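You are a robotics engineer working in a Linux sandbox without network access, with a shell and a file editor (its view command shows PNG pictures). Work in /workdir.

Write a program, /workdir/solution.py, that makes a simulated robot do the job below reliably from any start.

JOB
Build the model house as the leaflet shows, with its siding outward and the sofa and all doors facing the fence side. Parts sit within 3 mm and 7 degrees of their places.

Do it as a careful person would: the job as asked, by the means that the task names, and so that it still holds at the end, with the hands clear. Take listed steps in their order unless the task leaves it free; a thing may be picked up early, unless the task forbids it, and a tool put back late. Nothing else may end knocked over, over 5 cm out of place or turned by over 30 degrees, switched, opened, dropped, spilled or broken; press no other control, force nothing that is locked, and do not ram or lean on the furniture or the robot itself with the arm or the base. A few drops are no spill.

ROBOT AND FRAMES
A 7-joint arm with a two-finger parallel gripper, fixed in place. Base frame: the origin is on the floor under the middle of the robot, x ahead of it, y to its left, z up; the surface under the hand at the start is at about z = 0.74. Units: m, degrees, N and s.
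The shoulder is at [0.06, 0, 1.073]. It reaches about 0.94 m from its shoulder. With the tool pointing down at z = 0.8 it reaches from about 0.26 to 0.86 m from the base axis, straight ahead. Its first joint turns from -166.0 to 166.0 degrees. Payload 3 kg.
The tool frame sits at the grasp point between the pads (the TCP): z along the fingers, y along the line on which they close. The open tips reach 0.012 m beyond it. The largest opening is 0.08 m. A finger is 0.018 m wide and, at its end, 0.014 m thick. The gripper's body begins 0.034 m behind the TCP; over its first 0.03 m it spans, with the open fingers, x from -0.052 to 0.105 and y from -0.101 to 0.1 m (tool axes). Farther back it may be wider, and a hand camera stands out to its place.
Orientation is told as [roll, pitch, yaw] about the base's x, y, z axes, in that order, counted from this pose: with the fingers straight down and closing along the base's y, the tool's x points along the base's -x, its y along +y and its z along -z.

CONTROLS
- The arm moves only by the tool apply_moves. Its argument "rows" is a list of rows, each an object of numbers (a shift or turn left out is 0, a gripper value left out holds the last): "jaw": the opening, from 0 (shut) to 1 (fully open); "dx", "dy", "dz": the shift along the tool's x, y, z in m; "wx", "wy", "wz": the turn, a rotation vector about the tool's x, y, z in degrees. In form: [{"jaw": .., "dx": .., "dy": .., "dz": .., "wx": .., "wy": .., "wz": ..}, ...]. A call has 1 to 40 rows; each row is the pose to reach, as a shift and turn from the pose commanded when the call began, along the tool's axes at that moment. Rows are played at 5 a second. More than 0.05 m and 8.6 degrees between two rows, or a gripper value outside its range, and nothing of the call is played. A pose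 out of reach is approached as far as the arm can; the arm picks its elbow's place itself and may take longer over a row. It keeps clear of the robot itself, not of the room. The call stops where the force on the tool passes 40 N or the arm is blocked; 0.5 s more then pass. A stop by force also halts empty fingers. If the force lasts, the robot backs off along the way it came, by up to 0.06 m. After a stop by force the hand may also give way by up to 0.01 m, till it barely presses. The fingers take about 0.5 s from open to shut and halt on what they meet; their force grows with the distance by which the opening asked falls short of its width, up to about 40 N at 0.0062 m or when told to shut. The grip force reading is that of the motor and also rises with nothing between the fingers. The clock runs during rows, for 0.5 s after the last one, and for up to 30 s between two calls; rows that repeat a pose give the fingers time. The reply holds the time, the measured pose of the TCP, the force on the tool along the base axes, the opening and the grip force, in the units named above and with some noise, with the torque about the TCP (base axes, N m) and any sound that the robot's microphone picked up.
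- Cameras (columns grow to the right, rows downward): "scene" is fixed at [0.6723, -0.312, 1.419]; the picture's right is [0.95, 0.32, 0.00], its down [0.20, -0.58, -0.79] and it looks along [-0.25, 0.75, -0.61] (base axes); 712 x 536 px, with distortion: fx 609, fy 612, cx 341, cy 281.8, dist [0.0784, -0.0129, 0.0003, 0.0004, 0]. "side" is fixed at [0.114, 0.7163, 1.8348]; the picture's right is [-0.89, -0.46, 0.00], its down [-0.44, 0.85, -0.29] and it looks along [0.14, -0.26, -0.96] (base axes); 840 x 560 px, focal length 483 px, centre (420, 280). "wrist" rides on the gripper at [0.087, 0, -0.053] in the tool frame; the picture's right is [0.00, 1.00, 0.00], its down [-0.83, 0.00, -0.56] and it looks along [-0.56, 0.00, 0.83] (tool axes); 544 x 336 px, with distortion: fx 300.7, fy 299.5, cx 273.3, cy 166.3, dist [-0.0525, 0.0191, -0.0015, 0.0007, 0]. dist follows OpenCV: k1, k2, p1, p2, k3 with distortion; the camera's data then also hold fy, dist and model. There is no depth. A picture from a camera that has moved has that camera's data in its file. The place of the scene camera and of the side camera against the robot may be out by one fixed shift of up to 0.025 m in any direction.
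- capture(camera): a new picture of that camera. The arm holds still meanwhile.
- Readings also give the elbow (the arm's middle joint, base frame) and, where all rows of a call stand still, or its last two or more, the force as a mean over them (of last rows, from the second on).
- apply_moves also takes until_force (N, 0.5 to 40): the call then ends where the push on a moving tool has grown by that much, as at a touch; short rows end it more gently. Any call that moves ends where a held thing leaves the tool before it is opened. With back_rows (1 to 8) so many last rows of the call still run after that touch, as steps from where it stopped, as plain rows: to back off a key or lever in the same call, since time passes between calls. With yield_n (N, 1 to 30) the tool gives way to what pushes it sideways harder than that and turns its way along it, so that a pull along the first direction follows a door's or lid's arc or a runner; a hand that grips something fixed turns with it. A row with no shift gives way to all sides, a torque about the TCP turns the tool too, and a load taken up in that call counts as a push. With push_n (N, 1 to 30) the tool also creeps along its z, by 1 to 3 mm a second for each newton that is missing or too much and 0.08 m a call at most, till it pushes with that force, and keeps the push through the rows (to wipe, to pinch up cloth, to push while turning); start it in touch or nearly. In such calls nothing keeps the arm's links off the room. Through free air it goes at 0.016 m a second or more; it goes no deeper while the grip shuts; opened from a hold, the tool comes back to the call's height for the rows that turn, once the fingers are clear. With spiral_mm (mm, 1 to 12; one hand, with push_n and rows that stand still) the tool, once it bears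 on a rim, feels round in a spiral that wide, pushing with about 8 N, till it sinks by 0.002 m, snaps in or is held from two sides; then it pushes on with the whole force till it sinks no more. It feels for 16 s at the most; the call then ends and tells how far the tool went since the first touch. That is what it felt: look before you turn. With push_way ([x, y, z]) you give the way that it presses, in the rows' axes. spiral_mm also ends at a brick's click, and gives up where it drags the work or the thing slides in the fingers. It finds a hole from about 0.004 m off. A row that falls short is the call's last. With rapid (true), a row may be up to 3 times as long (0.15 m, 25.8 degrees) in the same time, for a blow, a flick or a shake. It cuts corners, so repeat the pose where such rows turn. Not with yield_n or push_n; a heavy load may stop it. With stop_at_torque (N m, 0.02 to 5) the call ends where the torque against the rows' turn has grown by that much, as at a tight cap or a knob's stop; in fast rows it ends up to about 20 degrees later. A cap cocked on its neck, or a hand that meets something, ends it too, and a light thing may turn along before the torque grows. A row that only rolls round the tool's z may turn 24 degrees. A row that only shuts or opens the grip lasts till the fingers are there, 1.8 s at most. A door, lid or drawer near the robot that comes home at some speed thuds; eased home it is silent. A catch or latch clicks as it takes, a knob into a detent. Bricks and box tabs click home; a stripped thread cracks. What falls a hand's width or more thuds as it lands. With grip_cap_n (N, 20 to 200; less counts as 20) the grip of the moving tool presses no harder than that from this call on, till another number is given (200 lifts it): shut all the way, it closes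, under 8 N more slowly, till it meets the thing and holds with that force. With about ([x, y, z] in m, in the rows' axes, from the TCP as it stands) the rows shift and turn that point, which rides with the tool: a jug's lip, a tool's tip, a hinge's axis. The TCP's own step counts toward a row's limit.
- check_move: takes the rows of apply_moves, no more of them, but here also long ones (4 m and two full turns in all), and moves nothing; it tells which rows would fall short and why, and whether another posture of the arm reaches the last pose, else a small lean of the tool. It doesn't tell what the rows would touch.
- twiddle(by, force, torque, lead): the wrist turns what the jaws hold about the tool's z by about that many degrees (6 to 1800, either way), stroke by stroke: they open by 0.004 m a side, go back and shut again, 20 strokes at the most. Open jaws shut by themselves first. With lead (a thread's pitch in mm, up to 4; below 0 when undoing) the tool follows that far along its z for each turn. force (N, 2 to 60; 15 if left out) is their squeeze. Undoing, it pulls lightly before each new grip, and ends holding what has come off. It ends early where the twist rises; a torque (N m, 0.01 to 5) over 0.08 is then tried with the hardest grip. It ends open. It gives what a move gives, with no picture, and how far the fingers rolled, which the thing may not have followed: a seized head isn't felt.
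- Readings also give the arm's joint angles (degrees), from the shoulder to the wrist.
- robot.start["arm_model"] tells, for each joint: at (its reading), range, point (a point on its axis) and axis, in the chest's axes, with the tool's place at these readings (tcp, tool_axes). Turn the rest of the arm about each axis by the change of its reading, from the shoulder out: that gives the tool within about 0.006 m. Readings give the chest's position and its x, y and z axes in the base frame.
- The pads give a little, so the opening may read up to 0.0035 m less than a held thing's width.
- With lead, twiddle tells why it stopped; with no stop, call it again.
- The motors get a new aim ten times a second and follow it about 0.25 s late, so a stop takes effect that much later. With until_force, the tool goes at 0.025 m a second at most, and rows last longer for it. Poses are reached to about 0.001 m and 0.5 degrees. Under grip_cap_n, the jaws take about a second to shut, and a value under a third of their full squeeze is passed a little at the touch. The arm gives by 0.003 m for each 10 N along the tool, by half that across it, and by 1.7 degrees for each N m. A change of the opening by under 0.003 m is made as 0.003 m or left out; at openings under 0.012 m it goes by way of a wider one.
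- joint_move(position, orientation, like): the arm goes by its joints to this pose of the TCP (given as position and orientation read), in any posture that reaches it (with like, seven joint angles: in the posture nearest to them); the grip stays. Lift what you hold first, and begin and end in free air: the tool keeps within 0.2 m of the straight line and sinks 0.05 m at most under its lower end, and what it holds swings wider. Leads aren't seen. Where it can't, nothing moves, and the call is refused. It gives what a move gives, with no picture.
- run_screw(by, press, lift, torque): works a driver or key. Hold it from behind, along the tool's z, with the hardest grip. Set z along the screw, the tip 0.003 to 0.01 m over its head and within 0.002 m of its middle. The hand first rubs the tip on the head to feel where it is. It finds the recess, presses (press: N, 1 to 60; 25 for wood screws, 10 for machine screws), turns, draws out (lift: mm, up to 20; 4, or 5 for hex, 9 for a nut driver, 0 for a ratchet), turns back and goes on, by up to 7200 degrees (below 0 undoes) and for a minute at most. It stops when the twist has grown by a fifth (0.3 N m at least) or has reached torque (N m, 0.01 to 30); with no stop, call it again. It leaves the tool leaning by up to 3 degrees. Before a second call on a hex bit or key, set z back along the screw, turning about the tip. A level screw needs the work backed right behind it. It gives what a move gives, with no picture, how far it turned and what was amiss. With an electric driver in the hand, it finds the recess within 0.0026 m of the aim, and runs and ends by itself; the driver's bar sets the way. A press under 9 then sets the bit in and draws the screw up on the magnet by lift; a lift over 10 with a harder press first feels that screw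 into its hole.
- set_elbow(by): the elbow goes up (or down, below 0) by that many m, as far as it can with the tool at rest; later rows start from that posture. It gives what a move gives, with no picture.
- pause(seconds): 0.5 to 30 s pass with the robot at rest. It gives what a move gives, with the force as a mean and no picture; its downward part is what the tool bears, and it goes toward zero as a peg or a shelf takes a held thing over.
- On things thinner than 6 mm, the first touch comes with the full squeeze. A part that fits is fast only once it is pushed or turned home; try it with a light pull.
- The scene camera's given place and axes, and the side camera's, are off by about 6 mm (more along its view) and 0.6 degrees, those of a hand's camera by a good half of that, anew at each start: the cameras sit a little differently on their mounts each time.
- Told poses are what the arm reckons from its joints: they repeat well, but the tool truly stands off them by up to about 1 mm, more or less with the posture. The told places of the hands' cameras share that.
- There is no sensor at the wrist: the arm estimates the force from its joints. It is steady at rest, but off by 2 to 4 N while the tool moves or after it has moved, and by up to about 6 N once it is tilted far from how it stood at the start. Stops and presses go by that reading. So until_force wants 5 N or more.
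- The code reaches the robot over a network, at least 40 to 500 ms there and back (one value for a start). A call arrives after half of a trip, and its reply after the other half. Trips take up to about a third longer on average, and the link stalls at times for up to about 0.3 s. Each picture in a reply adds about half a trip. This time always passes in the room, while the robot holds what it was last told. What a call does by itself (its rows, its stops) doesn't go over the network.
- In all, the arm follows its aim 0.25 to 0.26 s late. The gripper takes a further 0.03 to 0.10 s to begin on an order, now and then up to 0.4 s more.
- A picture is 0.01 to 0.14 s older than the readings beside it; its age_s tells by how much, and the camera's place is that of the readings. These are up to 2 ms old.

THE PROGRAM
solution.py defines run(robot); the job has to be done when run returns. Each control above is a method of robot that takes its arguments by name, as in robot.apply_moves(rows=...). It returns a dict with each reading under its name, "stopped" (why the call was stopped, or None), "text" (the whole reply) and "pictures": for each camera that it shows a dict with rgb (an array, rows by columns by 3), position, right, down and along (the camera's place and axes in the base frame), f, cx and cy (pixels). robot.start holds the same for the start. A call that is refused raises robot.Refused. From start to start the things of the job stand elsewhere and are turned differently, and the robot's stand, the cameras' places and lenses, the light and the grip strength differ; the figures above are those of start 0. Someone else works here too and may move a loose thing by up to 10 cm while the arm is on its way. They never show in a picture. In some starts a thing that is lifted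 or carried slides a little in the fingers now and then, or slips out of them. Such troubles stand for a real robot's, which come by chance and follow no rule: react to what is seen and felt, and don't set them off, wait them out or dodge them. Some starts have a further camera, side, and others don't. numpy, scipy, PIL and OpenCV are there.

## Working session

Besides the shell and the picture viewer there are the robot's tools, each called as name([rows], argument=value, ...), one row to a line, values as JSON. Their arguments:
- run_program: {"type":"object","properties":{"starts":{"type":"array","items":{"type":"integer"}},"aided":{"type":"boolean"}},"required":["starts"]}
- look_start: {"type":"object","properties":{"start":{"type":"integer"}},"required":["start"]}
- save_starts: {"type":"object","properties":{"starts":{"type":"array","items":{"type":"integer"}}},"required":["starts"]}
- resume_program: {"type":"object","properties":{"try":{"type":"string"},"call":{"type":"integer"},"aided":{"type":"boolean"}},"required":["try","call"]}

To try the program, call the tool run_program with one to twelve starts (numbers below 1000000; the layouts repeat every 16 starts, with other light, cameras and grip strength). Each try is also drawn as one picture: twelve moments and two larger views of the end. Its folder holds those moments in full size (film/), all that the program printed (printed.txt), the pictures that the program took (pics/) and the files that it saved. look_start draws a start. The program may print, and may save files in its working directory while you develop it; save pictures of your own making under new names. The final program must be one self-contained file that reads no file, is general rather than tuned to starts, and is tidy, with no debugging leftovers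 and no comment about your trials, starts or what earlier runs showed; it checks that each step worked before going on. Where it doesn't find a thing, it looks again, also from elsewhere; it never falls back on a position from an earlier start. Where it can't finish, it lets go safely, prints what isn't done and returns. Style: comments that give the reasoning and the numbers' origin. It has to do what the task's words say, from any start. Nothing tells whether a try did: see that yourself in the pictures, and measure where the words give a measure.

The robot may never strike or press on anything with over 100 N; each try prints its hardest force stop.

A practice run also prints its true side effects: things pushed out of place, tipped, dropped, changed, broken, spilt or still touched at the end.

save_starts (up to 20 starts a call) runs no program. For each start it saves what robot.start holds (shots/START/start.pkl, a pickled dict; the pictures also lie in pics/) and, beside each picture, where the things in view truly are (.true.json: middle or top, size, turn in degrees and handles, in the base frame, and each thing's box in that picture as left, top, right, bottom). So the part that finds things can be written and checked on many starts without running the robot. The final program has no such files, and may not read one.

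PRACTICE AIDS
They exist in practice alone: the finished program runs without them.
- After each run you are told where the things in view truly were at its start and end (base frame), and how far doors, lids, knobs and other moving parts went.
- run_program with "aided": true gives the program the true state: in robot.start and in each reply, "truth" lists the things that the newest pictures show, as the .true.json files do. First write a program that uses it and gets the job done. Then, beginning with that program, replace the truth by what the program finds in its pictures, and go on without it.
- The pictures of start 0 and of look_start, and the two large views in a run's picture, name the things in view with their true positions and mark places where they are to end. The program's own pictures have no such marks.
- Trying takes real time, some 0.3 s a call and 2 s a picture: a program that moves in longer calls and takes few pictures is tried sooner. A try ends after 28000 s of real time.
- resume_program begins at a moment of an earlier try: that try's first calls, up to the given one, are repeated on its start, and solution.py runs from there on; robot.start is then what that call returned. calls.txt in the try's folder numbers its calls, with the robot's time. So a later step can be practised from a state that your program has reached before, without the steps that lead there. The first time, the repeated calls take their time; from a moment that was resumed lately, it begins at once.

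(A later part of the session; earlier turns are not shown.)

```bash
cd /workdir; cat src/b_kit.py
```

```text
# ---------------------------------------------------------------- the kit
# All sizes are in mm, measured once on close pictures of the parts. A part's frame has z up,
# its origin in the middle of the face it rests on when built in, and its front (siding, door,
# seat) toward -y. The base's origin is the middle of its lawn, with the fence side toward -y.

HOUSE_X, HOUSE_Y = -75.0, 35.0
WALL_HIGH, TAB_DEEP = 62.0, 8.0


def above(z):
    return lambda a, b: max(a[2], b[2]) > z + 0.01


def on_front(s, y, cx, wide, z0, z1, paint=None):
    """A painted rectangle on a face that looks toward -y."""
    s.loop(np.array([(cx - wide / 2, y, z0), (cx + wide / 2, y, z0),
                     (cx + wide / 2, y, z1), (cx - wide / 2, y, z1)]), -Y)
    if paint:
        s.spots([(cx + i * wide, y, z0 + k * (z1 - z0))
                 for i in (-0.25, 0, 0.25) for k in (0.25, 0.5, 0.75)], -Y, paint)


def lawn_map():
    """The base's paints every 5 mm: fine enough to tell a fallen wall from the wooden floors."""
    points = np.array(list(itertools.product(range(-165, 166, 5), range(-105, 106, 5), (0, -10))), float)
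    paints = np.where(points[:, 2] < 0, "wood", "green")
    for paint, middle, size, is_round in [
            ("grey", (HOUSE_X, -59), (16, 92), False), ("grey", (40, -47), (44, 116), False),
            ("grey", (124, 52), 64, True), ("wood", (124, 52), 51, True),
            ("wood", (HOUSE_X, HOUSE_Y), (133, 96), False),
            ("wood", (40, 45), (49, 67), False), ("wood", (124, -45), (23, 29), False)]:
        paints[np.linalg.norm((points[:, :2] - middle) / size, 2 if is_round else np.inf, axis=1) <= 0.5] = paint
    return points * MM, paints


def make_base():
    s = Shape().solid(box(330, 210, (-20, 0)), edges=lambda a, b: min(a[2], b[2]) > -1)
    hx, hy = HOUSE_X, HOUSE_Y
    for opening in [(hx, hy - 45, 95.8, 6.7), (hx, hy + 45, 95.8, 6.7),
                    (hx - 63, hy, 6.7, 72.8), (hx + 63, hy, 6.7, 72.8),
                    (-122, -88, 51.2, 5.7), (-28, -88, 51.2, 5.7),
                    (40, 45, 49.2, 67.2), (124, -45, 23.2, 29.2), (-93, 43, 45.2, 21.2)]:
        s.loop(rect(*opening, 0), Z)
    for ring in [(124, 52, 51.2), (124, 52, 64.3), (-41, 49, 19.2)]:
        s.loop(circle(*ring, 0, 48), Z)
    for x, y in ((hx - 8, -14), (hx + 8, -14), (18, 11), (62, 11)):   # path and driveway
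        s.line((x, -105, 0), (x, y, 0), Z)
    s.spots([(x, y, 0) for x in (-155, -110, -40, 5, 80, 155) for y in (-70, -40)], Z, "green")
    s.spots([(x, y, 0) for x in (-155, 5, 80) for y in (10, 50, 95)], Z, "green")
    s.spots([(x, y, 0) for x in (-120, -95, -70, -45) for y in (10, 68)], Z, "wood")
    s.spots([(40, y, 0) for y in (-85, -55, -25, -5)], Z, "grey")
    s.spots([(40, 30, 0), (40, 60, 0), (124, 52, 0), (124, -45, 0)], Z, "wood")   # the recesses' floors
    s.finish().paint_map = lawn_map()
    return s


def make_table():
    """Its origin is the middle of its top, with the robot toward -y."""
    s = Shape().solid(box(1200, 700, (-25, 0)), bevel=2, edges=lambda a, b: min(a[2], b[2]) > -1)
    s.spots([(x, -330, 0) for x in range(-550, 551, 100)], Z, "table")
    s.spots([(x, y, 0) for x in (-580, 580) for y in range(-300, 100, 100)], Z, "table")
    return s.finish()


def make_surroundings():
    """In the table's frame: the wall with its brochure rack, the water cooler and the dispenser."""
    s = Shape()
    for x, y in (((-900, 900), (290, 500)), ((-900, -620), (-150, 290)), ((650, 900), (150, 290))):
        s.solid(box(x, y, (0, 1000)), edges=False)
    return s.finish()


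RACK_WALL_SLOTS = [(0, y) for y in (-67.5, -22.5, 22.5, 67.5)]
RACK_FENCE_SLOTS = [(x, 135.5) for x in (-45, 45)]


def make_rack(loaded=False):
    """Its origin lies on its top, midway between the two middle wall slots."""
    s = Shape().solid(box(176, (-89, 157), (-18, 0)), edges=above(-18))
    s.spots([(x, y, 0) for x in (-80, -68, 68, 80) for y in range(-80, 100, 30)], Z, "slate")
    s.spots([(x, y, 0) for x in (-70, -25, 25, 70) for y in (110, 150)], Z, "slate")
    for x, y in () if loaded else RACK_FENCE_SLOTS:
        s.loop(rect(x, y, 51.2, 5.7, 0), Z)
    for (_, y), side in itertools.product(() if loaded else RACK_WALL_SLOTS, (-3.35, 3.35)):
        s.line((-36, y + side, 0), (36, y + side, 0), Z)
    for _, y in RACK_WALL_SLOTS if loaded else ():
        s.solid(box(96, (y - 3, y + 3), (0, WALL_HIGH)), edges=lambda a, b: a[0] != b[0] and a[2] > 0)
        s.spots([(x, y, WALL_HIGH) for x in range(-42, 43, 12)], Z, "wood")
    return s.finish()


def make_leaflet():
    """A board that leans back from its foot, with all the room under it counted as solid."""
    lean = turn(X, 60)
    face = apply(lean, rect(0, 155, 424, 310, 0)) + 2 * Z
    s = Shape().solid(np.r_[face, face * [1, 1, 0], rect(0, 90, 424, 180, 0)], edges=False)
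    s.loop(face, lean[:3, 2])
    s.loop(apply(lean, rect(102, 45.5, 108, 69, 0)) + 2 * Z, lean[:3, 2])   # the view from above
    printed = {"green": [(60, 27), (90, 27), (132, 20), (150, 40), (-62, 38), (-85, 22)],
               "red": [(60, 48), (60, 68), (90, 48), (90, 68), (-120, 72), (-105, 68)],
               "paper": [(x, y) for x in (-185, -25, 25, 185) for y in (25, 60)]}
    for paint, places in printed.items():
        s.spots(apply(lean, [(x, y, 0) for x, y in places]) + 2 * Z, lean[:3, 2], paint)
    return s.finish()


def make_wall(long, windows, door=False, peg=False):
    s = Shape().solid(box(long, 6, (0, WALL_HIGH)))
    s.solid(box(long - 24, 6, (-TAB_DEEP, 0)), edges=False)
    for x in windows:
        on_front(s, -3, x, 22.5, 22.5, 47.5, "glass")
    if door:
        on_front(s, -3, 0, 19, 0, 45, "door")
    if peg:
        s.solid(drum(5, WALL_HIGH, WALL_HIGH + 7.5, 12), edges=False)
    along = np.linspace(-long / 2 + 5, long / 2 - 5, 9)
    s.spots([(x, -3, z) for x in along for z in (52, 57)], -Y, "yellow")
    s.spots([(x, -3, z) for x in along[[0, 1, 2, 6, 7, 8]] for z in (8, 15)], -Y, "yellow")
    s.spots([(x, 3, z) for x in along for z in (15, 35, 55)], Y, "wood")
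    s.spots([(x, 0, WALL_HIGH) for x in along], Z, "wood")
    for side in (-1, 1):
        s.spots([(side * long / 2, 0, z) for z in (10, 25, 40, 55)], side * X, "wood")
    return s.finish()


def make_fence():
    s = Shape().solid(box(76, 4.5, (0, 5)), "white", bevel=0.4)
    for x in range(-35, 36, 10):
        s.solid(box((x - 3, x + 3), 4.5, (5, 28)), "white", bevel=0.6, edges=above(5), step=8)
    s.solid(box(70, 3, (16, 20)), edges=False)
    s.solid(box(50, 4.5, (-TAB_DEEP, 0)), edges=False)
    return s.finish()


def make_sofa():
    s = Shape().solid(box(44, 20, (0, 14)), "blue", bevel=2,
                      edges=lambda a, b: min(a[2], b[2]) < 1 or max(a[1], b[1]) < 0)
    s.solid(box(43.6, (4, 10), (14, 26)), "blue", bevel=2, edges=above(14))
    for x in ((-21.8, -17), (17, 21.8)):
        s.solid(box(x, (-10, 4), (14, 20)), "blue", bevel=1.5,
                edges=lambda a, b: max(a[2], b[2]) > 15 and min(a[1], b[1]) < 0)
    return s.finish()


def make_heater():
    s = Shape().solid(np.r_[drum(18, 0, 39), circle(0, 0, 16.5, 41), circle(0, 0, 13, 42)], edges=False)
    for a, b in zip(circle(0, 0, 18, 0), np.roll(circle(0, 0, 18, 0), 1, axis=0)):
        out = unit(a + b)
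        s.line(a, b, out, -Z, bevel=1, rim_only=True)
        s.line(a + 42 * Z, b + 42 * Z, out, Z, bevel=3.5, rim_only=True)
        s.line(a + Z, a + 39 * Z, out, apply(turn(Z, 360 / 32), out), rim_only=True)
    for z in (10, 20, 30):
        for p in circle(0, 0, 18, z, 8):
            s.spots(p, unit(p * [1, 1, 0]), "steel")
    s.spots(circle(0, 0, 11, 42, 6), Z, "steel")
    return s.solid(drum(6, 42, 47, 16), edges=above(42)).finish()


def make_attic():
    s = Shape().solid(box(140, 100, (0, 8)), "wood", step=12)
    s.solid(box(50, 12, (8, 26)), "wood", bevel=0.8, step=8)
    for x in (-63, 63):
        s.loop(circle(x, 0, 6.6, 8, 16), Z)
    return s.finish()


ROOF_RIDGE, ROOF_EAVE = 44.0, 1.3
CHIMNEY_X = 52.0


def make_house_roof():
    def slope(y):
        return ROOF_RIDGE - abs(y) * (ROOF_RIDGE - ROOF_EAVE) / 56

    ends = [(x, y, slope(y)) for x in (-75, 75) for y in (-56, 0, 56)]
    s = Shape().solid(np.r_[rect(0, 0, 150, 112, 0), ends], "red", step=12,
                      edges=lambda a, b: a[1] != 0 or b[1] != 0)
    s.solid(box((-43, 27), 12, (slope(6), 56)), "red", bevel=1.2, edges=above(slope(6)), step=8)
    half = 7.6
    for side in (-1, 1):
        normal = (0, side * (ROOF_RIDGE - ROOF_EAVE), 56)
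        rim = [(CHIMNEY_X + i * half, side * j * half, slope(j * half))
               for i, j in ((-1, 0), (-1, 1), (1, 1), (1, 0))]
        for a, b in zip(rim, rim[1:]):
            s.line(a, b, normal)
    return s.finish()


def make_chimney():
    s = Shape().solid(box(14, 14, (0, 39)), "brick", bevel=0.5, edges=lambda a, b: min(a[2], b[2]) < 1)
    return s.solid(box(17, 17, (39, 43)), "dark", bevel=0.5).finish()


def make_garage():
    s = Shape().solid(box(48, 66, (0, 44)))
    s.loop(rect(0, 0, 38, 56, 44), Z)
    on_front(s, -33, 0, 38, 4, 36, "grey")
    for side in (-1, 1):
        s.spots([(side * 24, y, z) for y in (-24, -8, 8, 24) for z in (10, 22, 34)], side * X, "yellow")
        s.spots([(side * 21.5, y, 44) for y in (-24, -8, 8, 24)], Z, "yellow")
        s.spots([(x, side * 30.5, 44) for x in (-15, 0, 15)], Z, "yellow")
    s.spots([(x, 33, z) for x in (-10, 0, 10) for z in (12, 20, 28)], Y, "yellow")
    s.spots([(x, y, 44) for x in (-10, 10) for y in (-18, 0, 18)], Z, "yellow")
    return s.finish()


def make_garage_roof():
    s = Shape().solid(box(54, 72, (0, 9)), "dark", bevel=0.5, step=10)
    s.loop(rect(0, 0, 37, 55, -8), -Z)
    s.spots([(x, y, -8) for x in range(-14, 15, 7) for y in range(-24, 25, 8)], -Z, "wood")
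    return s.solid(box(37, 55, (-8, 0)), edges=False).finish()


def make_pool():
    s = Shape().solid(drum(50, 0, 20, 48))
    s.loop(circle(0, 0, 45, 20, 48), Z)
    s.spots(np.r_[circle(0, 0, 34, 20, 12), circle(0, 0, 16, 20, 6)], Z, "water")
    s.spots(circle(0, 0, 34, 0, 6), -Z, "white")
    for p in circle(0, 0, 50, 10, 8):
        s.spots(p, unit(p * [1, 1, 0]), "white")
    return s.finish()


def make_doghouse():
    ridge = [(0, -14, 30), (0, 14, 30)]
    s = Shape().solid(np.r_[box(22, 28, (0, 20)), ridge], bevel=0.6)
    s.spots([(x, -14, z) for x in (-3, 0, 3) for z in (6, 9, 12)], -Y, "hole")
    s.spots([(x, 14, z) for x in (-3, 0, 3) for z in (6, 9, 12)], Y, "orange")
    for side in (-1, 1):
        s.spots([(side * 11, y, z) for y in (-9, 0, 9) for z in (6, 14)], side * X, "orange")
        s.spots([(side * x, y, 30 - x * 10 / 11) for x in (3, 7) for y in (-9, 0, 9)],
                unit((side * 10, 0, 11)), "orange")
    return s.finish()


def make_finger(side):
    """In the tool's axes, with its pad's face at y = 0."""
    s, mirror = Shape(), np.array([1, side, 1])
    s.solid(box(18, (0, 14.6), (-5, 12)) * mirror, edges=False)
    s.solid(np.r_[box(18, (9, 16), (-5, -4)), box(21, (17, 27), (-34, -19))] * mirror, edges=False)
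    s.line(mirror * (9, 9.35, -3), mirror * (9, 9.35, 7), X)      # dark pad against white finger
    s.line(mirror * (9, 1, 10.15), mirror * (9, 8, 10.15), X)     # the pad's tip, rounded off
    s.line(mirror * (7, 8.55, -5.1), mirror * (-7, 8.55, -5.1), -Z)   # the pad's back
    s.halo = 2 * MM
    return s.finish()


def kind(shape, paints, period, grips=()):
    """Tells a shape what a search for it and a grasp on it have to know.

    paints: what to look for; period: the turn about z after which it is the same (0: round);
    grips: boxes with the axes along which the jaws may close on them.
    """
    shape.paints, shape.period, shape.grips = paints, period, grips
    shape.likes = [turn(Z, a) for a in np.arange(0, 360, period or 15)]
    return shape


def wall_kind(long, windows, **features):
    return kind(make_wall(long, windows, **features), ("yellow", "wood"), 360,
                [(box(long, 6, (0, WALL_HIGH)), "y"), (box(long - 24, 6, (-TAB_DEEP, WALL_HIGH)), "z")])


BASE = kind(make_base(), ("green",), 360)
RACK, FULL_RACK = kind(make_rack(), ("slate",), 360), kind(make_rack(loaded=True), ("slate",), 360)
TABLE_TOP = kind(make_table(), ("table",), 360)
LEAFLET, SURROUNDINGS = make_leaflet(), make_surroundings()
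LOOSE = {   # the large and plain ones first: each one found narrows the search for the rest
    "house roof": kind(make_house_roof(), ("red",), 360, [(box((-43, 27), 12, (40, 56)), "y")]),
    "attic floor": kind(make_attic(), ("wood",), 180, [(box(50, 12, (8, 26)), "xy")]),
    "garage": kind(make_garage(), ("yellow",), 360, [(box(48, 66, (0, 44)), "xy")]),
    "garage roof": kind(make_garage_roof(), ("dark",), 180, [(box(54, 72, (0, 9)), "xy")]),
    "pool": kind(make_pool(), ("water",), 0, [(box(6, 50, (0, 20)), "y")]),
    "sofa": kind(make_sofa(), ("blue",), 360, [(box(44, 20, (0, 19)), "x"), (box(44, 20, (0, 17)), "y")]),
    "doghouse": kind(make_doghouse(), ("orange",), 360, [(box(22, 28, (0, 20)), "x"), (box(20, 28, (0, 24)), "y")]),
    "chimney": kind(make_chimney(), ("brick", "dark"), 90,
                    [(box(17, 17, (39, 43)), "y"), (box(14, 14, (0, 39)), "y"), (box(14, 14, (0, 43)), "z")]),
    "heater": kind(make_heater(), ("steel",), 0, [(box(6, 18, (0, 39)), "y"), (box(6, 6, (0, 47)), "z")]),
}
WALLS = {"end wall": wall_kind(96, [0], peg=True), "door wall": wall_kind(119, [-37, 37], door=True),
         "window wall": wall_kind(119, [-37, 0, 37])}
FENCE = kind(make_fence(), ("white",), 180, [(box(76, 4.5, (0, 28)), "xy"), (box(50, 4.5, (-TAB_DEEP, 28)), "z")])
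KINDS = {**LOOSE, **WALLS, "fence": FENCE}


class Place:
    """Where a part is to go (mm, degrees), in the frame of what carries it.

    entry: how far above its place the part is when it starts to fit in.
    lead_in: the way down to there, as (shift along the part, height, tilt).
    rest: the pose in which it is let go at that spot, the one it settles in, and how unwelcome
    that is as a stop on the way.
    """

    def __init__(self, carrier, at, entry, lead_in=(), rest=(np.eye(4), np.eye(4), 1.5)):
        self.carrier, self.entry = carrier, entry * MM
        self.rest, self.settled, self.cost = rest
        self.seat = max(2 * MM, 0.3 * self.entry) if entry else 12 * MM   # from here it drops home by itself
        self.at = flat(*np.multiply(at[:3], MM), at[3])
        self.lead_in = [shift(x * MM, 0, z * MM) @ turn(Y, tilt)
                        for x, z, tilt in [*(lead_in or [(0, entry + 12, 0)]), (0, entry + 3, 0)]]


class Step:
    def __init__(self, name, part, *place):
        self.name, self.shape, self.place = name, KINDS[part], Place(*place)


# A long wall has only 0.5 mm a side between the end walls, but these can lean outward a little.
# So one corner dips in first and pushes its end wall aside, which makes room for the other.
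BETWEEN_WALLS = [(-2.5, WALL_HIGH + 14, 4), (-2.5, WALL_HIGH, 4), (2, WALL_HIGH, 4), (2, WALL_HIGH - 5, 0),
                 (0, WALL_HIGH - 9, 0)]

# The leaflet's steps 2 to 8. Within a step the lower part comes first, to leave the hand room.
STEPS = [
    Step("sofa", "sofa", "base", (-93, 43, -5, 0), 5),
    Step("heater", "heater", "base", (-41, 49, -7, 0), 7),
    Step("left wall", "end wall", "base", (HOUSE_X - 63, HOUSE_Y, 0, -90), TAB_DEEP),
    Step("right wall", "end wall", "base", (HOUSE_X + 63, HOUSE_Y, 0, 90), TAB_DEEP),
    Step("door wall", "door wall", "base", (HOUSE_X, HOUSE_Y - 45, 0, 0), TAB_DEEP, BETWEEN_WALLS),
    Step("window wall", "window wall", "base", (HOUSE_X, HOUSE_Y + 45, 0, 180), TAB_DEEP, BETWEEN_WALLS),
    Step("garage", "garage", "base", (40, 45, -5, 0), 5),
    Step("attic floor", "attic floor", "base", (HOUSE_X, HOUSE_Y, WALL_HIGH, 0), 7.5),
    Step("garage roof", "garage roof", "garage", (0, 0, 44, 0), 8),
    Step("house roof", "house roof", "attic floor", (0, 0, 8, 0), 18),
    Step("pool", "pool", "base", (124, 52, -5, 0), 5),
    Step("doghouse", "doghouse", "base", (124, -45, -5, 0), 5),
    Step("chimney", "chimney", "house roof", (CHIMNEY_X, 0, 26, 0), 18),
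    Step("right fence", "fence", "base", (-28, -88, 0, 0), TAB_DEEP),
    Step("left fence", "fence", "base", (-122, -88, 0, 0), TAB_DEEP),
]
```

```bash
cd /workdir; cat src/f_plan.py; cat src/g_move.py
```

```text
# ---------------------------------------------------------------- planning grasps

def skin(corners, step):
    """Points about a step apart (mm in, m out) on the faces of a convex solid."""
    points = []
    for a, b, c in corners[ConvexHull(corners).simplices]:
        n = int(max(np.linalg.norm([a - b, b - c, c - a], axis=1)) / step) + 1
        points += [a + (b - a) * i / n + (c - a) * j / n for i in range(n + 1) for j in range(n + 1 - i)]
    _, first = np.unique(np.round(np.array(points) / step), axis=0, return_index=True)
    return np.r_[corners, np.array(points)[first]] * MM


@functools.cache
def skin_of(shape):
    return np.concatenate([skin(corners / MM, 5) for corners in shape.corners])


# The hand in tool axes, from its data and side views: body, plug, camera, its bracket and the
# last link with its handle. A finger has a straight tip, 17 mm long, and a slanting shank.
HAND = np.concatenate([
    skin(np.r_[box(36, 202, (-35, -34)), box(64, 206, (-105, -95))], 8),
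    skin(box((-53, -20), 36, (-100, -44)), 8), skin(box((72, 106), 40, (-75, -36)), 8),
    skin(box((20, 85), 30, (-100, -58)), 12), skin(drum(190, -150, -108, 16), 20)])
HAND_CORNERS = HAND[ConvexHull(HAND).vertices]
FINGER_SKIN = np.r_[skin(box(18, (0, 14.2), (-5, 12)), 3),
                    skin(np.r_[box(18, (0, 16), (-7, -6)), box(21, (0, 27), (-34, -19))], 4)]
PAD_SPOTS = np.array([(x, 0, z) for x in np.arange(-7.5, 8) for z in range(-4, 12)])   # one for each square mm
MARGINS = (-7, -5, -2, 0, 2, 5, 9)   # mm by which a grasp may lie inside the edge of a face
WRIST_RADIUS = 0.062
STANDOFF = 0.06   # this far above a grasp, the part is in the middle of the hand camera's picture
BACK = 0.025      # and this far back from it, the pads are off the part


def finger_points(opening):
    one = FINGER_SKIN + opening / 2 * Y
    return np.r_[one, one * [1, -1, 1]]


def backed(tool, distance=BACK):
    """The tool drawn back from a grasp: as straight up as its pads can slide along the part."""
    return pose(distance * unit(Z - tool[2, 1] * tool[:3, 1])) @ tool


class Room:
    """Obstacles, each with all that lies under it: what clears them can also go straight up."""

    def __init__(self, bodies, floor):
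        solids = [(planes @ inv(body.at), apply(body.at, corners))
                  for body in bodies for planes, corners in zip(body.shape.solids, body.shape.corners)]
        self.floor = floor
        self.planes = [planes[planes[:, 2] > -0.5] for planes, _ in solids]
        self.lows = np.reshape([corners.min(0) - Z for _, corners in solids], (-1, 3))
        self.highs = np.reshape([corners.max(0) for _, corners in solids], (-1, 3))

    def gap(self, points, enough):
        """The least distance (a lower bound) of the points from the obstacles, up to enough."""
        axes = np.ascontiguousarray(points.T)
        low, high = axes.min(1), axes.max(1)
        least = min(enough, low[2] - self.floor)
        for k in np.flatnonzero(np.maximum(low - self.highs, self.lows - high).max(1) < least):
            near = ((axes < self.highs[k, :, None] + least) & (axes > self.lows[k, :, None] - least)).all(0)
            if near.any():
                least = min(least, outside(self.planes[k], points[near]).min())
        return least

    def hand_gap(self, tool, wrist, hinge, enough):
        """The same for the hand without its fingers, and for the wrist."""
        wrist = wrist + np.outer([-0.05, 0, 0.05], hinge)
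        return min(self.gap(apply(tool, HAND), enough), self.gap(wrist, enough + WRIST_RADIUS) - WRIST_RADIUS)

    def passes(self, tools, load, margin):
        """Whether the arm reaches all these poses with room round the hand and its load."""
        angles, wrists, hinges = reach_for(np.array(tools))
        return joint_room(angles).min() > 0 and all(
            min(self.gap(apply(tool, load), margin), self.hand_gap(tool, wrist, hinge, margin)) > 0.99 * margin
            for tool, wrist, hinge in zip(tools, wrists, hinges))


class Grasp:
    """The tool's pose in a part's frame, the width between the pads, the area (square mm)
    that a pad covers, and how poor a hold it is."""

    def __init__(self, tool, width, area, cost):
        self.tool, self.width, self.area, self.cost = tool, width, area, cost


def grasps_across(shape, corners, k):
    """The grasps that close along one axis of a box, every 10 degrees round that axis (in mm)."""
    low, high = corners.min(0), corners.max(0)
    middle, half, closing = (low + high) / 2, (high - low) / 2, np.eye(3)[k]
    face = [n for n in range(3) if n != k]
    # A face narrower than the pad is held as well as it can be once the pad covers it.
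    full = np.prod(np.minimum(2 * half[face], 16))
    for angle in range(0, 360, 10):
        along = apply(turn(closing, angle), -np.eye(3)[face[1]])
        axes = np.c_[np.cross(closing, along), closing, along]
        marks, deepest = [[middle[n]] for n in range(3)], np.full(3, np.nan)
        for n in face:
            marks[n] += [middle[n] + s * (half[n] - d) for s in (-1, 1) for d in MARGINS if d < half[n]]
            if abs(along[n]) > 0.6 and half[n] < 6:
                # A part that lies flat is taken with the fingertips 1.4 mm off what it lies on.
                floor = (shape.high if along[n] > 0 else shape.low)[n] / MM
                deepest[n] = floor - np.sign(along[n]) * (np.abs(axes[n]) @ (9, 0, 12) + 1.4)
                marks[n] += [deepest[n], deepest[n] - np.sign(along[n])]
        for point in itertools.product(*marks):
            pad = PAD_SPOTS @ axes.T + point
            on = (np.abs(pad - middle) <= half + 0.01).all(1)
            if on.sum() < (8 if (point == deepest).any() else 0.4 * full):
                continue
            # A narrow face under the pads' back edge alone gets wedged there.
            if PAD_SPOTS[on, 2].max() < 9:
                continue
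            # Off-centre holds let the part's weight and the push of seating it turn it.
            lever = pad[on].mean(0) - shape.middle / MM
            cost = (4 * max(0, 1 - on.sum() / full) + 20 / on.sum() + 0.03 * np.linalg.norm(lever[:2])
                    + 0.03 * abs(PAD_SPOTS[on, 0].mean()) + 0.008 * half[k])
            yield pose(np.multiply(point, MM), axes), 2 * half[k] * MM, on.sum(), cost


@functools.cache
def grasps_of(shape):
    out = []
    for corners, axes in shape.grips:
        for axis in axes:
            for tool, width, *rest in grasps_across(shape, corners, "xyz".index(axis)):
                behind = ((tool[:3, 3] - shape.hull) @ tool[:3, 2]).max()
                if (shape.clearance(apply(tool, finger_points(width + 1 * MM))).min() > 0
                        and (behind < 0.030 or shape.clearance(apply(tool, HAND[::3])).min() > 4 * MM)):
                    out += [Grasp(tool @ turn(Z, flip), width, *rest) for flip in (0, 180)]
    return out, np.array([g.tool for g in out]), np.array([g.cost for g in out])


@functools.cache
def rests_of(shape):
    """The ways to leave a part over a spot of the table: (pose, pose that it settles in, how unwelcome).

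    Over a broad side it may also be let go with a lean, and fall the rest of the way.
    """
    hulls = [ConvexHull(corners) for corners in shape.corners]
    centre = np.average([(h.min_bound + h.max_bound) / 2 for h in hulls], 0, [h.volume for h in hulls])

    def lying(rot):
        points = apply(rot, shape.hull - centre)
        return shift(z=-points[:, 2].min()) @ rot @ pose(-centre)

    def height(rot):
        return apply(lying(rot), centre)[2]

    def tipping(rot, give):
        """The lean that it stands, on those points that come within some mm of the table."""
        points = apply(lying(rot), shape.hull)
        foot = points[points[:, 2] < give * MM, :2]
        return np.degrees(np.arctan2(min(foot.max(0).min(), -foot.min(0).max()), height(rot)))

    sides = [side for side in SIDES_UP if tipping(side, 2) > 2.5]
    out = [(lying(side), lying(side), 1.5 + 10 / max(tipping(side, 0.1), 2)) for side in sides]
    for side, axis in itertools.product(sides, (X, -X, Y, -Y)):
        # It falls back as long as leaning it further would still raise its centre of weight.
        limit = next(a for a in range(5, 180) if height(turn(axis, a + 1) @ side) < height(turn(axis, a) @ side))
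        # Leans serve on the way up: from upside down to a side, and from there to upright, if it is squat.
        if side[2, 2] > 0.5:
            leans = (10, 20, limit) if tipping(side, 0.1) > 15 else ()
        else:
            leans = (30,) if (turn(axis, 90) @ side)[2, 2] < -0.5 and limit > 15 else ()
        out += [(lying(turn(axis, lean) @ side), lying(side), 1.5 + 10 / (limit - lean) + lean / 10)
                for lean in {min(lean, limit - 7) for lean in leans}]
    ups = [min(tuple(np.round(rest[2, :3] @ like[:3, :3], 2) + 0.0) for like in shape.likes) for rest, _, _ in out]
    return list(dict(zip(ups, out)).values())


class Hold:
    """A way to have a grasp on a part that lies somewhere: in which of its like poses, and how wide."""

    def __init__(self, like, opening, cost):
        self.like, self.opening, self.cost = like, opening, cost


class Leg:
    """One carry: from a start to an end, with one grasp."""

    def __init__(self, start, end, index):
        self.start, self.index, self.grasp = start.body, index, start.grasps[index]
        self.take = start.hold(index, True)
        self.cost = self.grasp.cost + self.take.cost + end.hold(index, False).cost


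class Stand:
    """All grasps on a part in one pose, for leaving it and for taking it.

    Their costs start as cheap lower bounds, and are made true on demand.
    """

    def __init__(self, body, room, in_slot=False):
        self.body, self.room, self.judged = body, room, {}
        self.grasps, tools, self.grasp_costs = grasps_of(body.shape)
        # The play of a slot lets the jaws take a part 5 degrees aslant, which gains 2 cm of reach.
        slants = [shift(z=-TAB_DEEP / 2 * MM) @ turn(X, a) @ shift(z=TAB_DEEP / 2 * MM) for a in (-5, 5) if in_slot]
        self.likes = [slant @ like for slant in [np.eye(4), *slants] for like in body.shape.likes]
        tools = body.at @ np.array(self.likes)[:, None] @ tools
        lean = np.degrees(np.arccos(np.clip(-tools[..., 2, 2], -1, 1)))
        fair = lean < 82
        tools, lean = tools[fair], lean[fair]
        hand = (tools[:, 2, :3] @ HAND_CORNERS.T).min(1) + tools[:, 2, 3] - room.floor
        tips = tools[:, 2, 3] - np.abs(tools[:, 2, :3]) @ (9 * MM, 0, 12 * MM) - room.floor
        clear = (hand > 4 * MM) & (tips > 1 * MM)
        fair[fair], tools, lean = clear, tools[clear], lean[clear]
        angles = reach_for(tools)[0]
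        joints = np.minimum(joint_room(angles), joint_room(reach_for(raised(tools, 1.5 * STANDOFF))[0]))
        self.strain = np.full(fair.shape, np.inf, np.float32)
        self.strain[fair] = np.where(joints > 3, lean / 30 + (lean / 40) ** 2 + 0.002 * np.abs(angles[:, 6])
                                     + np.maximum(0, 20 / np.maximum(joints, 3) - 1) / 2, np.inf)
        self.strain[len(body.shape.likes):] += 2
        cramp = np.zeros(fair.shape, np.float32)
        cramp[fair] = np.maximum(0, 15 * MM / hand[clear] - 1) + np.maximum(0, 5 * MM / tips[clear] - 2)
        self.bounds = self.strain + cramp
        self.costs = {taking: self.bounds.min(0) for taking in (False, True)}

    def judge(self, k, index, taking):
        grasp, shape = self.grasps[index], self.body.shape
        tool = self.body.at @ self.likes[k] @ grasp.tool
        ends = [tool, backed(tool)] if abs(tool[2, 1]) > 0.1 else [tool]
        hand = best = None
        for spare in (7 * MM, 4 * MM, 2 * MM) if taking else (3 * MM, 2 * MM):
            # Openings under 12 mm are made by way of a wider one.
            opening = float(np.clip(grasp.width + 2 * spare, 12.5 * MM, FULL_OPENING))
            points = finger_points(opening)
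            gap = min(self.room.gap(apply(end, points), 2.5 * MM) for end in ends)
            if gap > 1 * MM:
                hand = hand or min(self.room.hand_gap(end, *reach_for(end)[1:], 15 * MM) for end in ends)
                if hand < 4 * MM:
                    return None
                # The fingers must also get past the part itself on their way down or up.
                way = [tool, backed(tool, 0.008), backed(tool), raised(backed(tool), 0.02)]
                own = shape.clearance(np.concatenate([apply(inv(self.body.at) @ p, points) for p in way])).min()
                cost = 5 * MM / gap - 2 + max(0, (5 if taking else 3) * MM / max(own, 1e-6) - 1)
                if own > 0.9 * MM and (best is None or cost < best[0]):
                    best = cost, opening
                if cost < 0.01:
                    break
        return best and Hold(self.likes[k], best[1], best[0] + self.strain[k, index] + 15 * MM / hand - 1)

    def hold(self, index, taking):
        """The best Hold for one grasp, or None."""
        if (index, taking) not in self.judged:
            best = None
            for k in np.argsort(self.bounds[:, index]):
                if self.bounds[k, index] >= (best.cost - 0.05 if best else np.inf):
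                    break
                hold = self.judge(k, index, taking)
                if hold and (best is None or hold.cost < best.cost):
                    best = hold
            self.judged[index, taking] = best
            self.costs[taking][index] = best.cost if best else np.inf
        return self.judged[index, taking]

    def freedom(self):
        """About how many grasps have room to take the part, from a sample."""
        fair = np.random.default_rng(0).permutation(np.argwhere(np.isfinite(self.bounds)))
        return len(fair) * np.mean([bool(self.judge(k, index, True)) for k, index in fair[:40]] or [0])

    def bounds_to(self, end):
        return self.grasp_costs + self.costs[True] + end.costs[False]

    def carry_to(self, end, start_first=False):
        """The cheapest Leg to another Stand, or None. The more cramped one is best judged first."""
        bounds, best = self.bounds_to(end), None
        ends = [(self, True), (end, False)][::1 if start_first else -1]
        for tried, index in enumerate(np.argsort(bounds)):
            # The longer the search has lasted, the less a small gain is worth.
            if bounds[index] >= (best.cost - 0.1 - 0.004 * tried if best else np.inf):
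                break
            if all(stand.hold(index, taking) for stand, taking in ends):
                best = min(filter(None, (best, Leg(self, end, index))), key=lambda leg: leg.cost)
        return best


def cheapest_way(stops, tolls):
    """From the first stop to the second, by way of any others: (cost, first Leg, where that ends).

    A stop is the Stand in which the part is left, and the one in which it is taken again.
    The shortest way by lower bounds is made true leg by leg, till it holds.
    """
    ends, starts = zip(*stops)
    bounds = {start: [start.bounds_to(end).min() for end in ends] for start in set(starts)}
    weights, legs = np.array([bounds[start] for start in starts]), {}
    while True:
        costs, before = dijkstra(np.where(np.isfinite(weights), weights + tolls, 0), indices=0,
                                 return_predecessors=True)
        if np.isinf(costs[1]):
            return None
        way = [1]
        while way[0] != 0:
            way.insert(0, before[way[0]])
        untried = [pair for pair in zip(way, way[1:]) if pair not in legs]
        if not untried:
            return costs[1], legs[0, way[1]], way[1]
        a, b = untried[0] if untried[0][0] == 0 else untried[-1]
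        legs[a, b] = starts[a].carry_to(ends[b], start_first=a == 0)
        for i, j in [(a, k) for k in range(len(stops))] + [(k, b) for k in range(len(stops))]:
            if (i, j) not in legs:
                weights[i, j] = starts[i].bounds_to(ends[j]).min()
        weights[a, b] = legs[a, b].cost if legs[a, b] else np.inf
# ---------------------------------------------------------------- moving among the things

TABLE = 0.74          # roughly; it is measured on the base
CLEAR = 0.02          # kept round the hand and its load on the way
TIGHT = (12 * MM, 7 * MM, 3.5 * MM)   # and what has to do where there is no such way
BUMP = 15             # N; the force reading drifts by up to 6 N as the tool turns
TALLEST = {"thing": 0.30, "part": 0.09, "loose part": 0.06}   # leaflet, wall in the rack, roof


class Mover:
    """Knows what lies where, and moves the hand among it."""

    def __init__(self, robot):
        self.arm, self.sight = Arm(robot), Tracer()
        self.things, self.carriers = {}, {}
        self.table, self.top = TABLE, None
        self.unknown = TALLEST["thing"]   # up to this height something unknown may stand anywhere
        self.held = None
        self.lost = {}   # parts that aren't where they were, at their last known poses

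    def put(self, body, carrier=None):
        self.things[body.name], self.carriers[body.name] = body, carrier

    def follow(self, body):
        """Takes a new pose of a known thing; what it carries moves along."""
        move = body.at @ inv(self.things[body.name].at)
        self.things[body.name] = body
        for rider in list(self.things.values()):
            if self.carriers[rider.name] == body.name:
                self.follow(rider.moved(move @ rider.at))

    def others(self, name=None):
        """All that may hide the named thing."""
        return [b for b in [*self.things.values(), self.held] if b and b.name != name]

    def room(self, without=None, unknown=0.0):
        return Room([b for b in self.things.values() if b.name != without], self.table + unknown)

    def load(self, opening):
        points = finger_points(max(opening or 0, self.arm.width))
        return np.r_[points, apply(self.held.at, skin_of(self.held.shape))] if self.held else points

    def margin(self):
        """A lost part may lie on top of anything."""
        return TALLEST["loose part"] if self.lost else CLEAR

    def way_to(self, target, opening, margin):
        """Up, across and down, no higher than the things in between require; None if there is none."""
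        room, load, start = self.room(unknown=self.unknown), self.load(opening), self.arm.aim
        for level in np.arange(min(start[2, 3], target[2, 3]), self.table + 0.45, 0.015):
            path = swing(*(raised(p, max(0, level - p[2, 3])) for p in (start, target)))
            if room.passes(path, load, margin):
                return [*path, target]
        return None

    def go_straight(self, target, opening):
        """Tells whether it got there. Where the way is tight, as by the wall, the hand creeps and feels."""
        path = self.way_to(target, opening, self.margin())
        if path:
            return self.arm.go(path, opening)
        path = next(filter(None, (self.way_to(target, opening, margin) for margin in TIGHT)), None)
        return path and self.arm.go(path, opening, row=0.01, until_force=BUMP)

    def high_over(self, tool):
        """The tool upright and above everything, drawn in to where the arm has room all round."""
        offset = tool[:3, 3] - SHOULDER
        point = SHOULDER + offset * min(1, 0.6 / np.linalg.norm(offset))
        point[2] = self.table + TALLEST["thing"] + 0.1
        return with_stance(point, (np.clip(stance(tool)[0], -100, 190), 0, 0))

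    def travel(self, target, opening=None):
        """Where the straight way fails, the arm goes by its joints, high above everything."""
        self.arm.raise_elbow()
        if self.go_straight(target, opening):
            return
        high = self.high_over(self.arm.aim)
        if not self.go_straight(high, None):
            self.arm.go([raised(self.arm.aim, (high - self.arm.aim)[2, 3])])
        if not (self.arm.jump(self.high_over(target)) and self.go_straight(target, opening)):
            raise Trouble("the arm can't get there")

    def look_at(self, target, distance, dip, headings):
        """A picture of a point, from the first of these headings that the arm has room for."""
        room, load = self.room(unknown=self.unknown), self.load(FULL_OPENING)
        for farther, steeper in ((0, 0), (0, 8), (0, -8), (0.04, 0), (0.04, 16), (0.04, -16), (0.1, 0), (0.1, 25), (0.1, -25)):
            for heading in headings:
                tool = aimed(target, heading, dip + steeper, distance + farther)
                if joint_room(reach_for(tool)[0]) > 8 and room.passes([tool], load, self.margin()):
                    self.travel(tool, None if self.held else FULL_OPENING)
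                    return self.arm.look()
        return None
```

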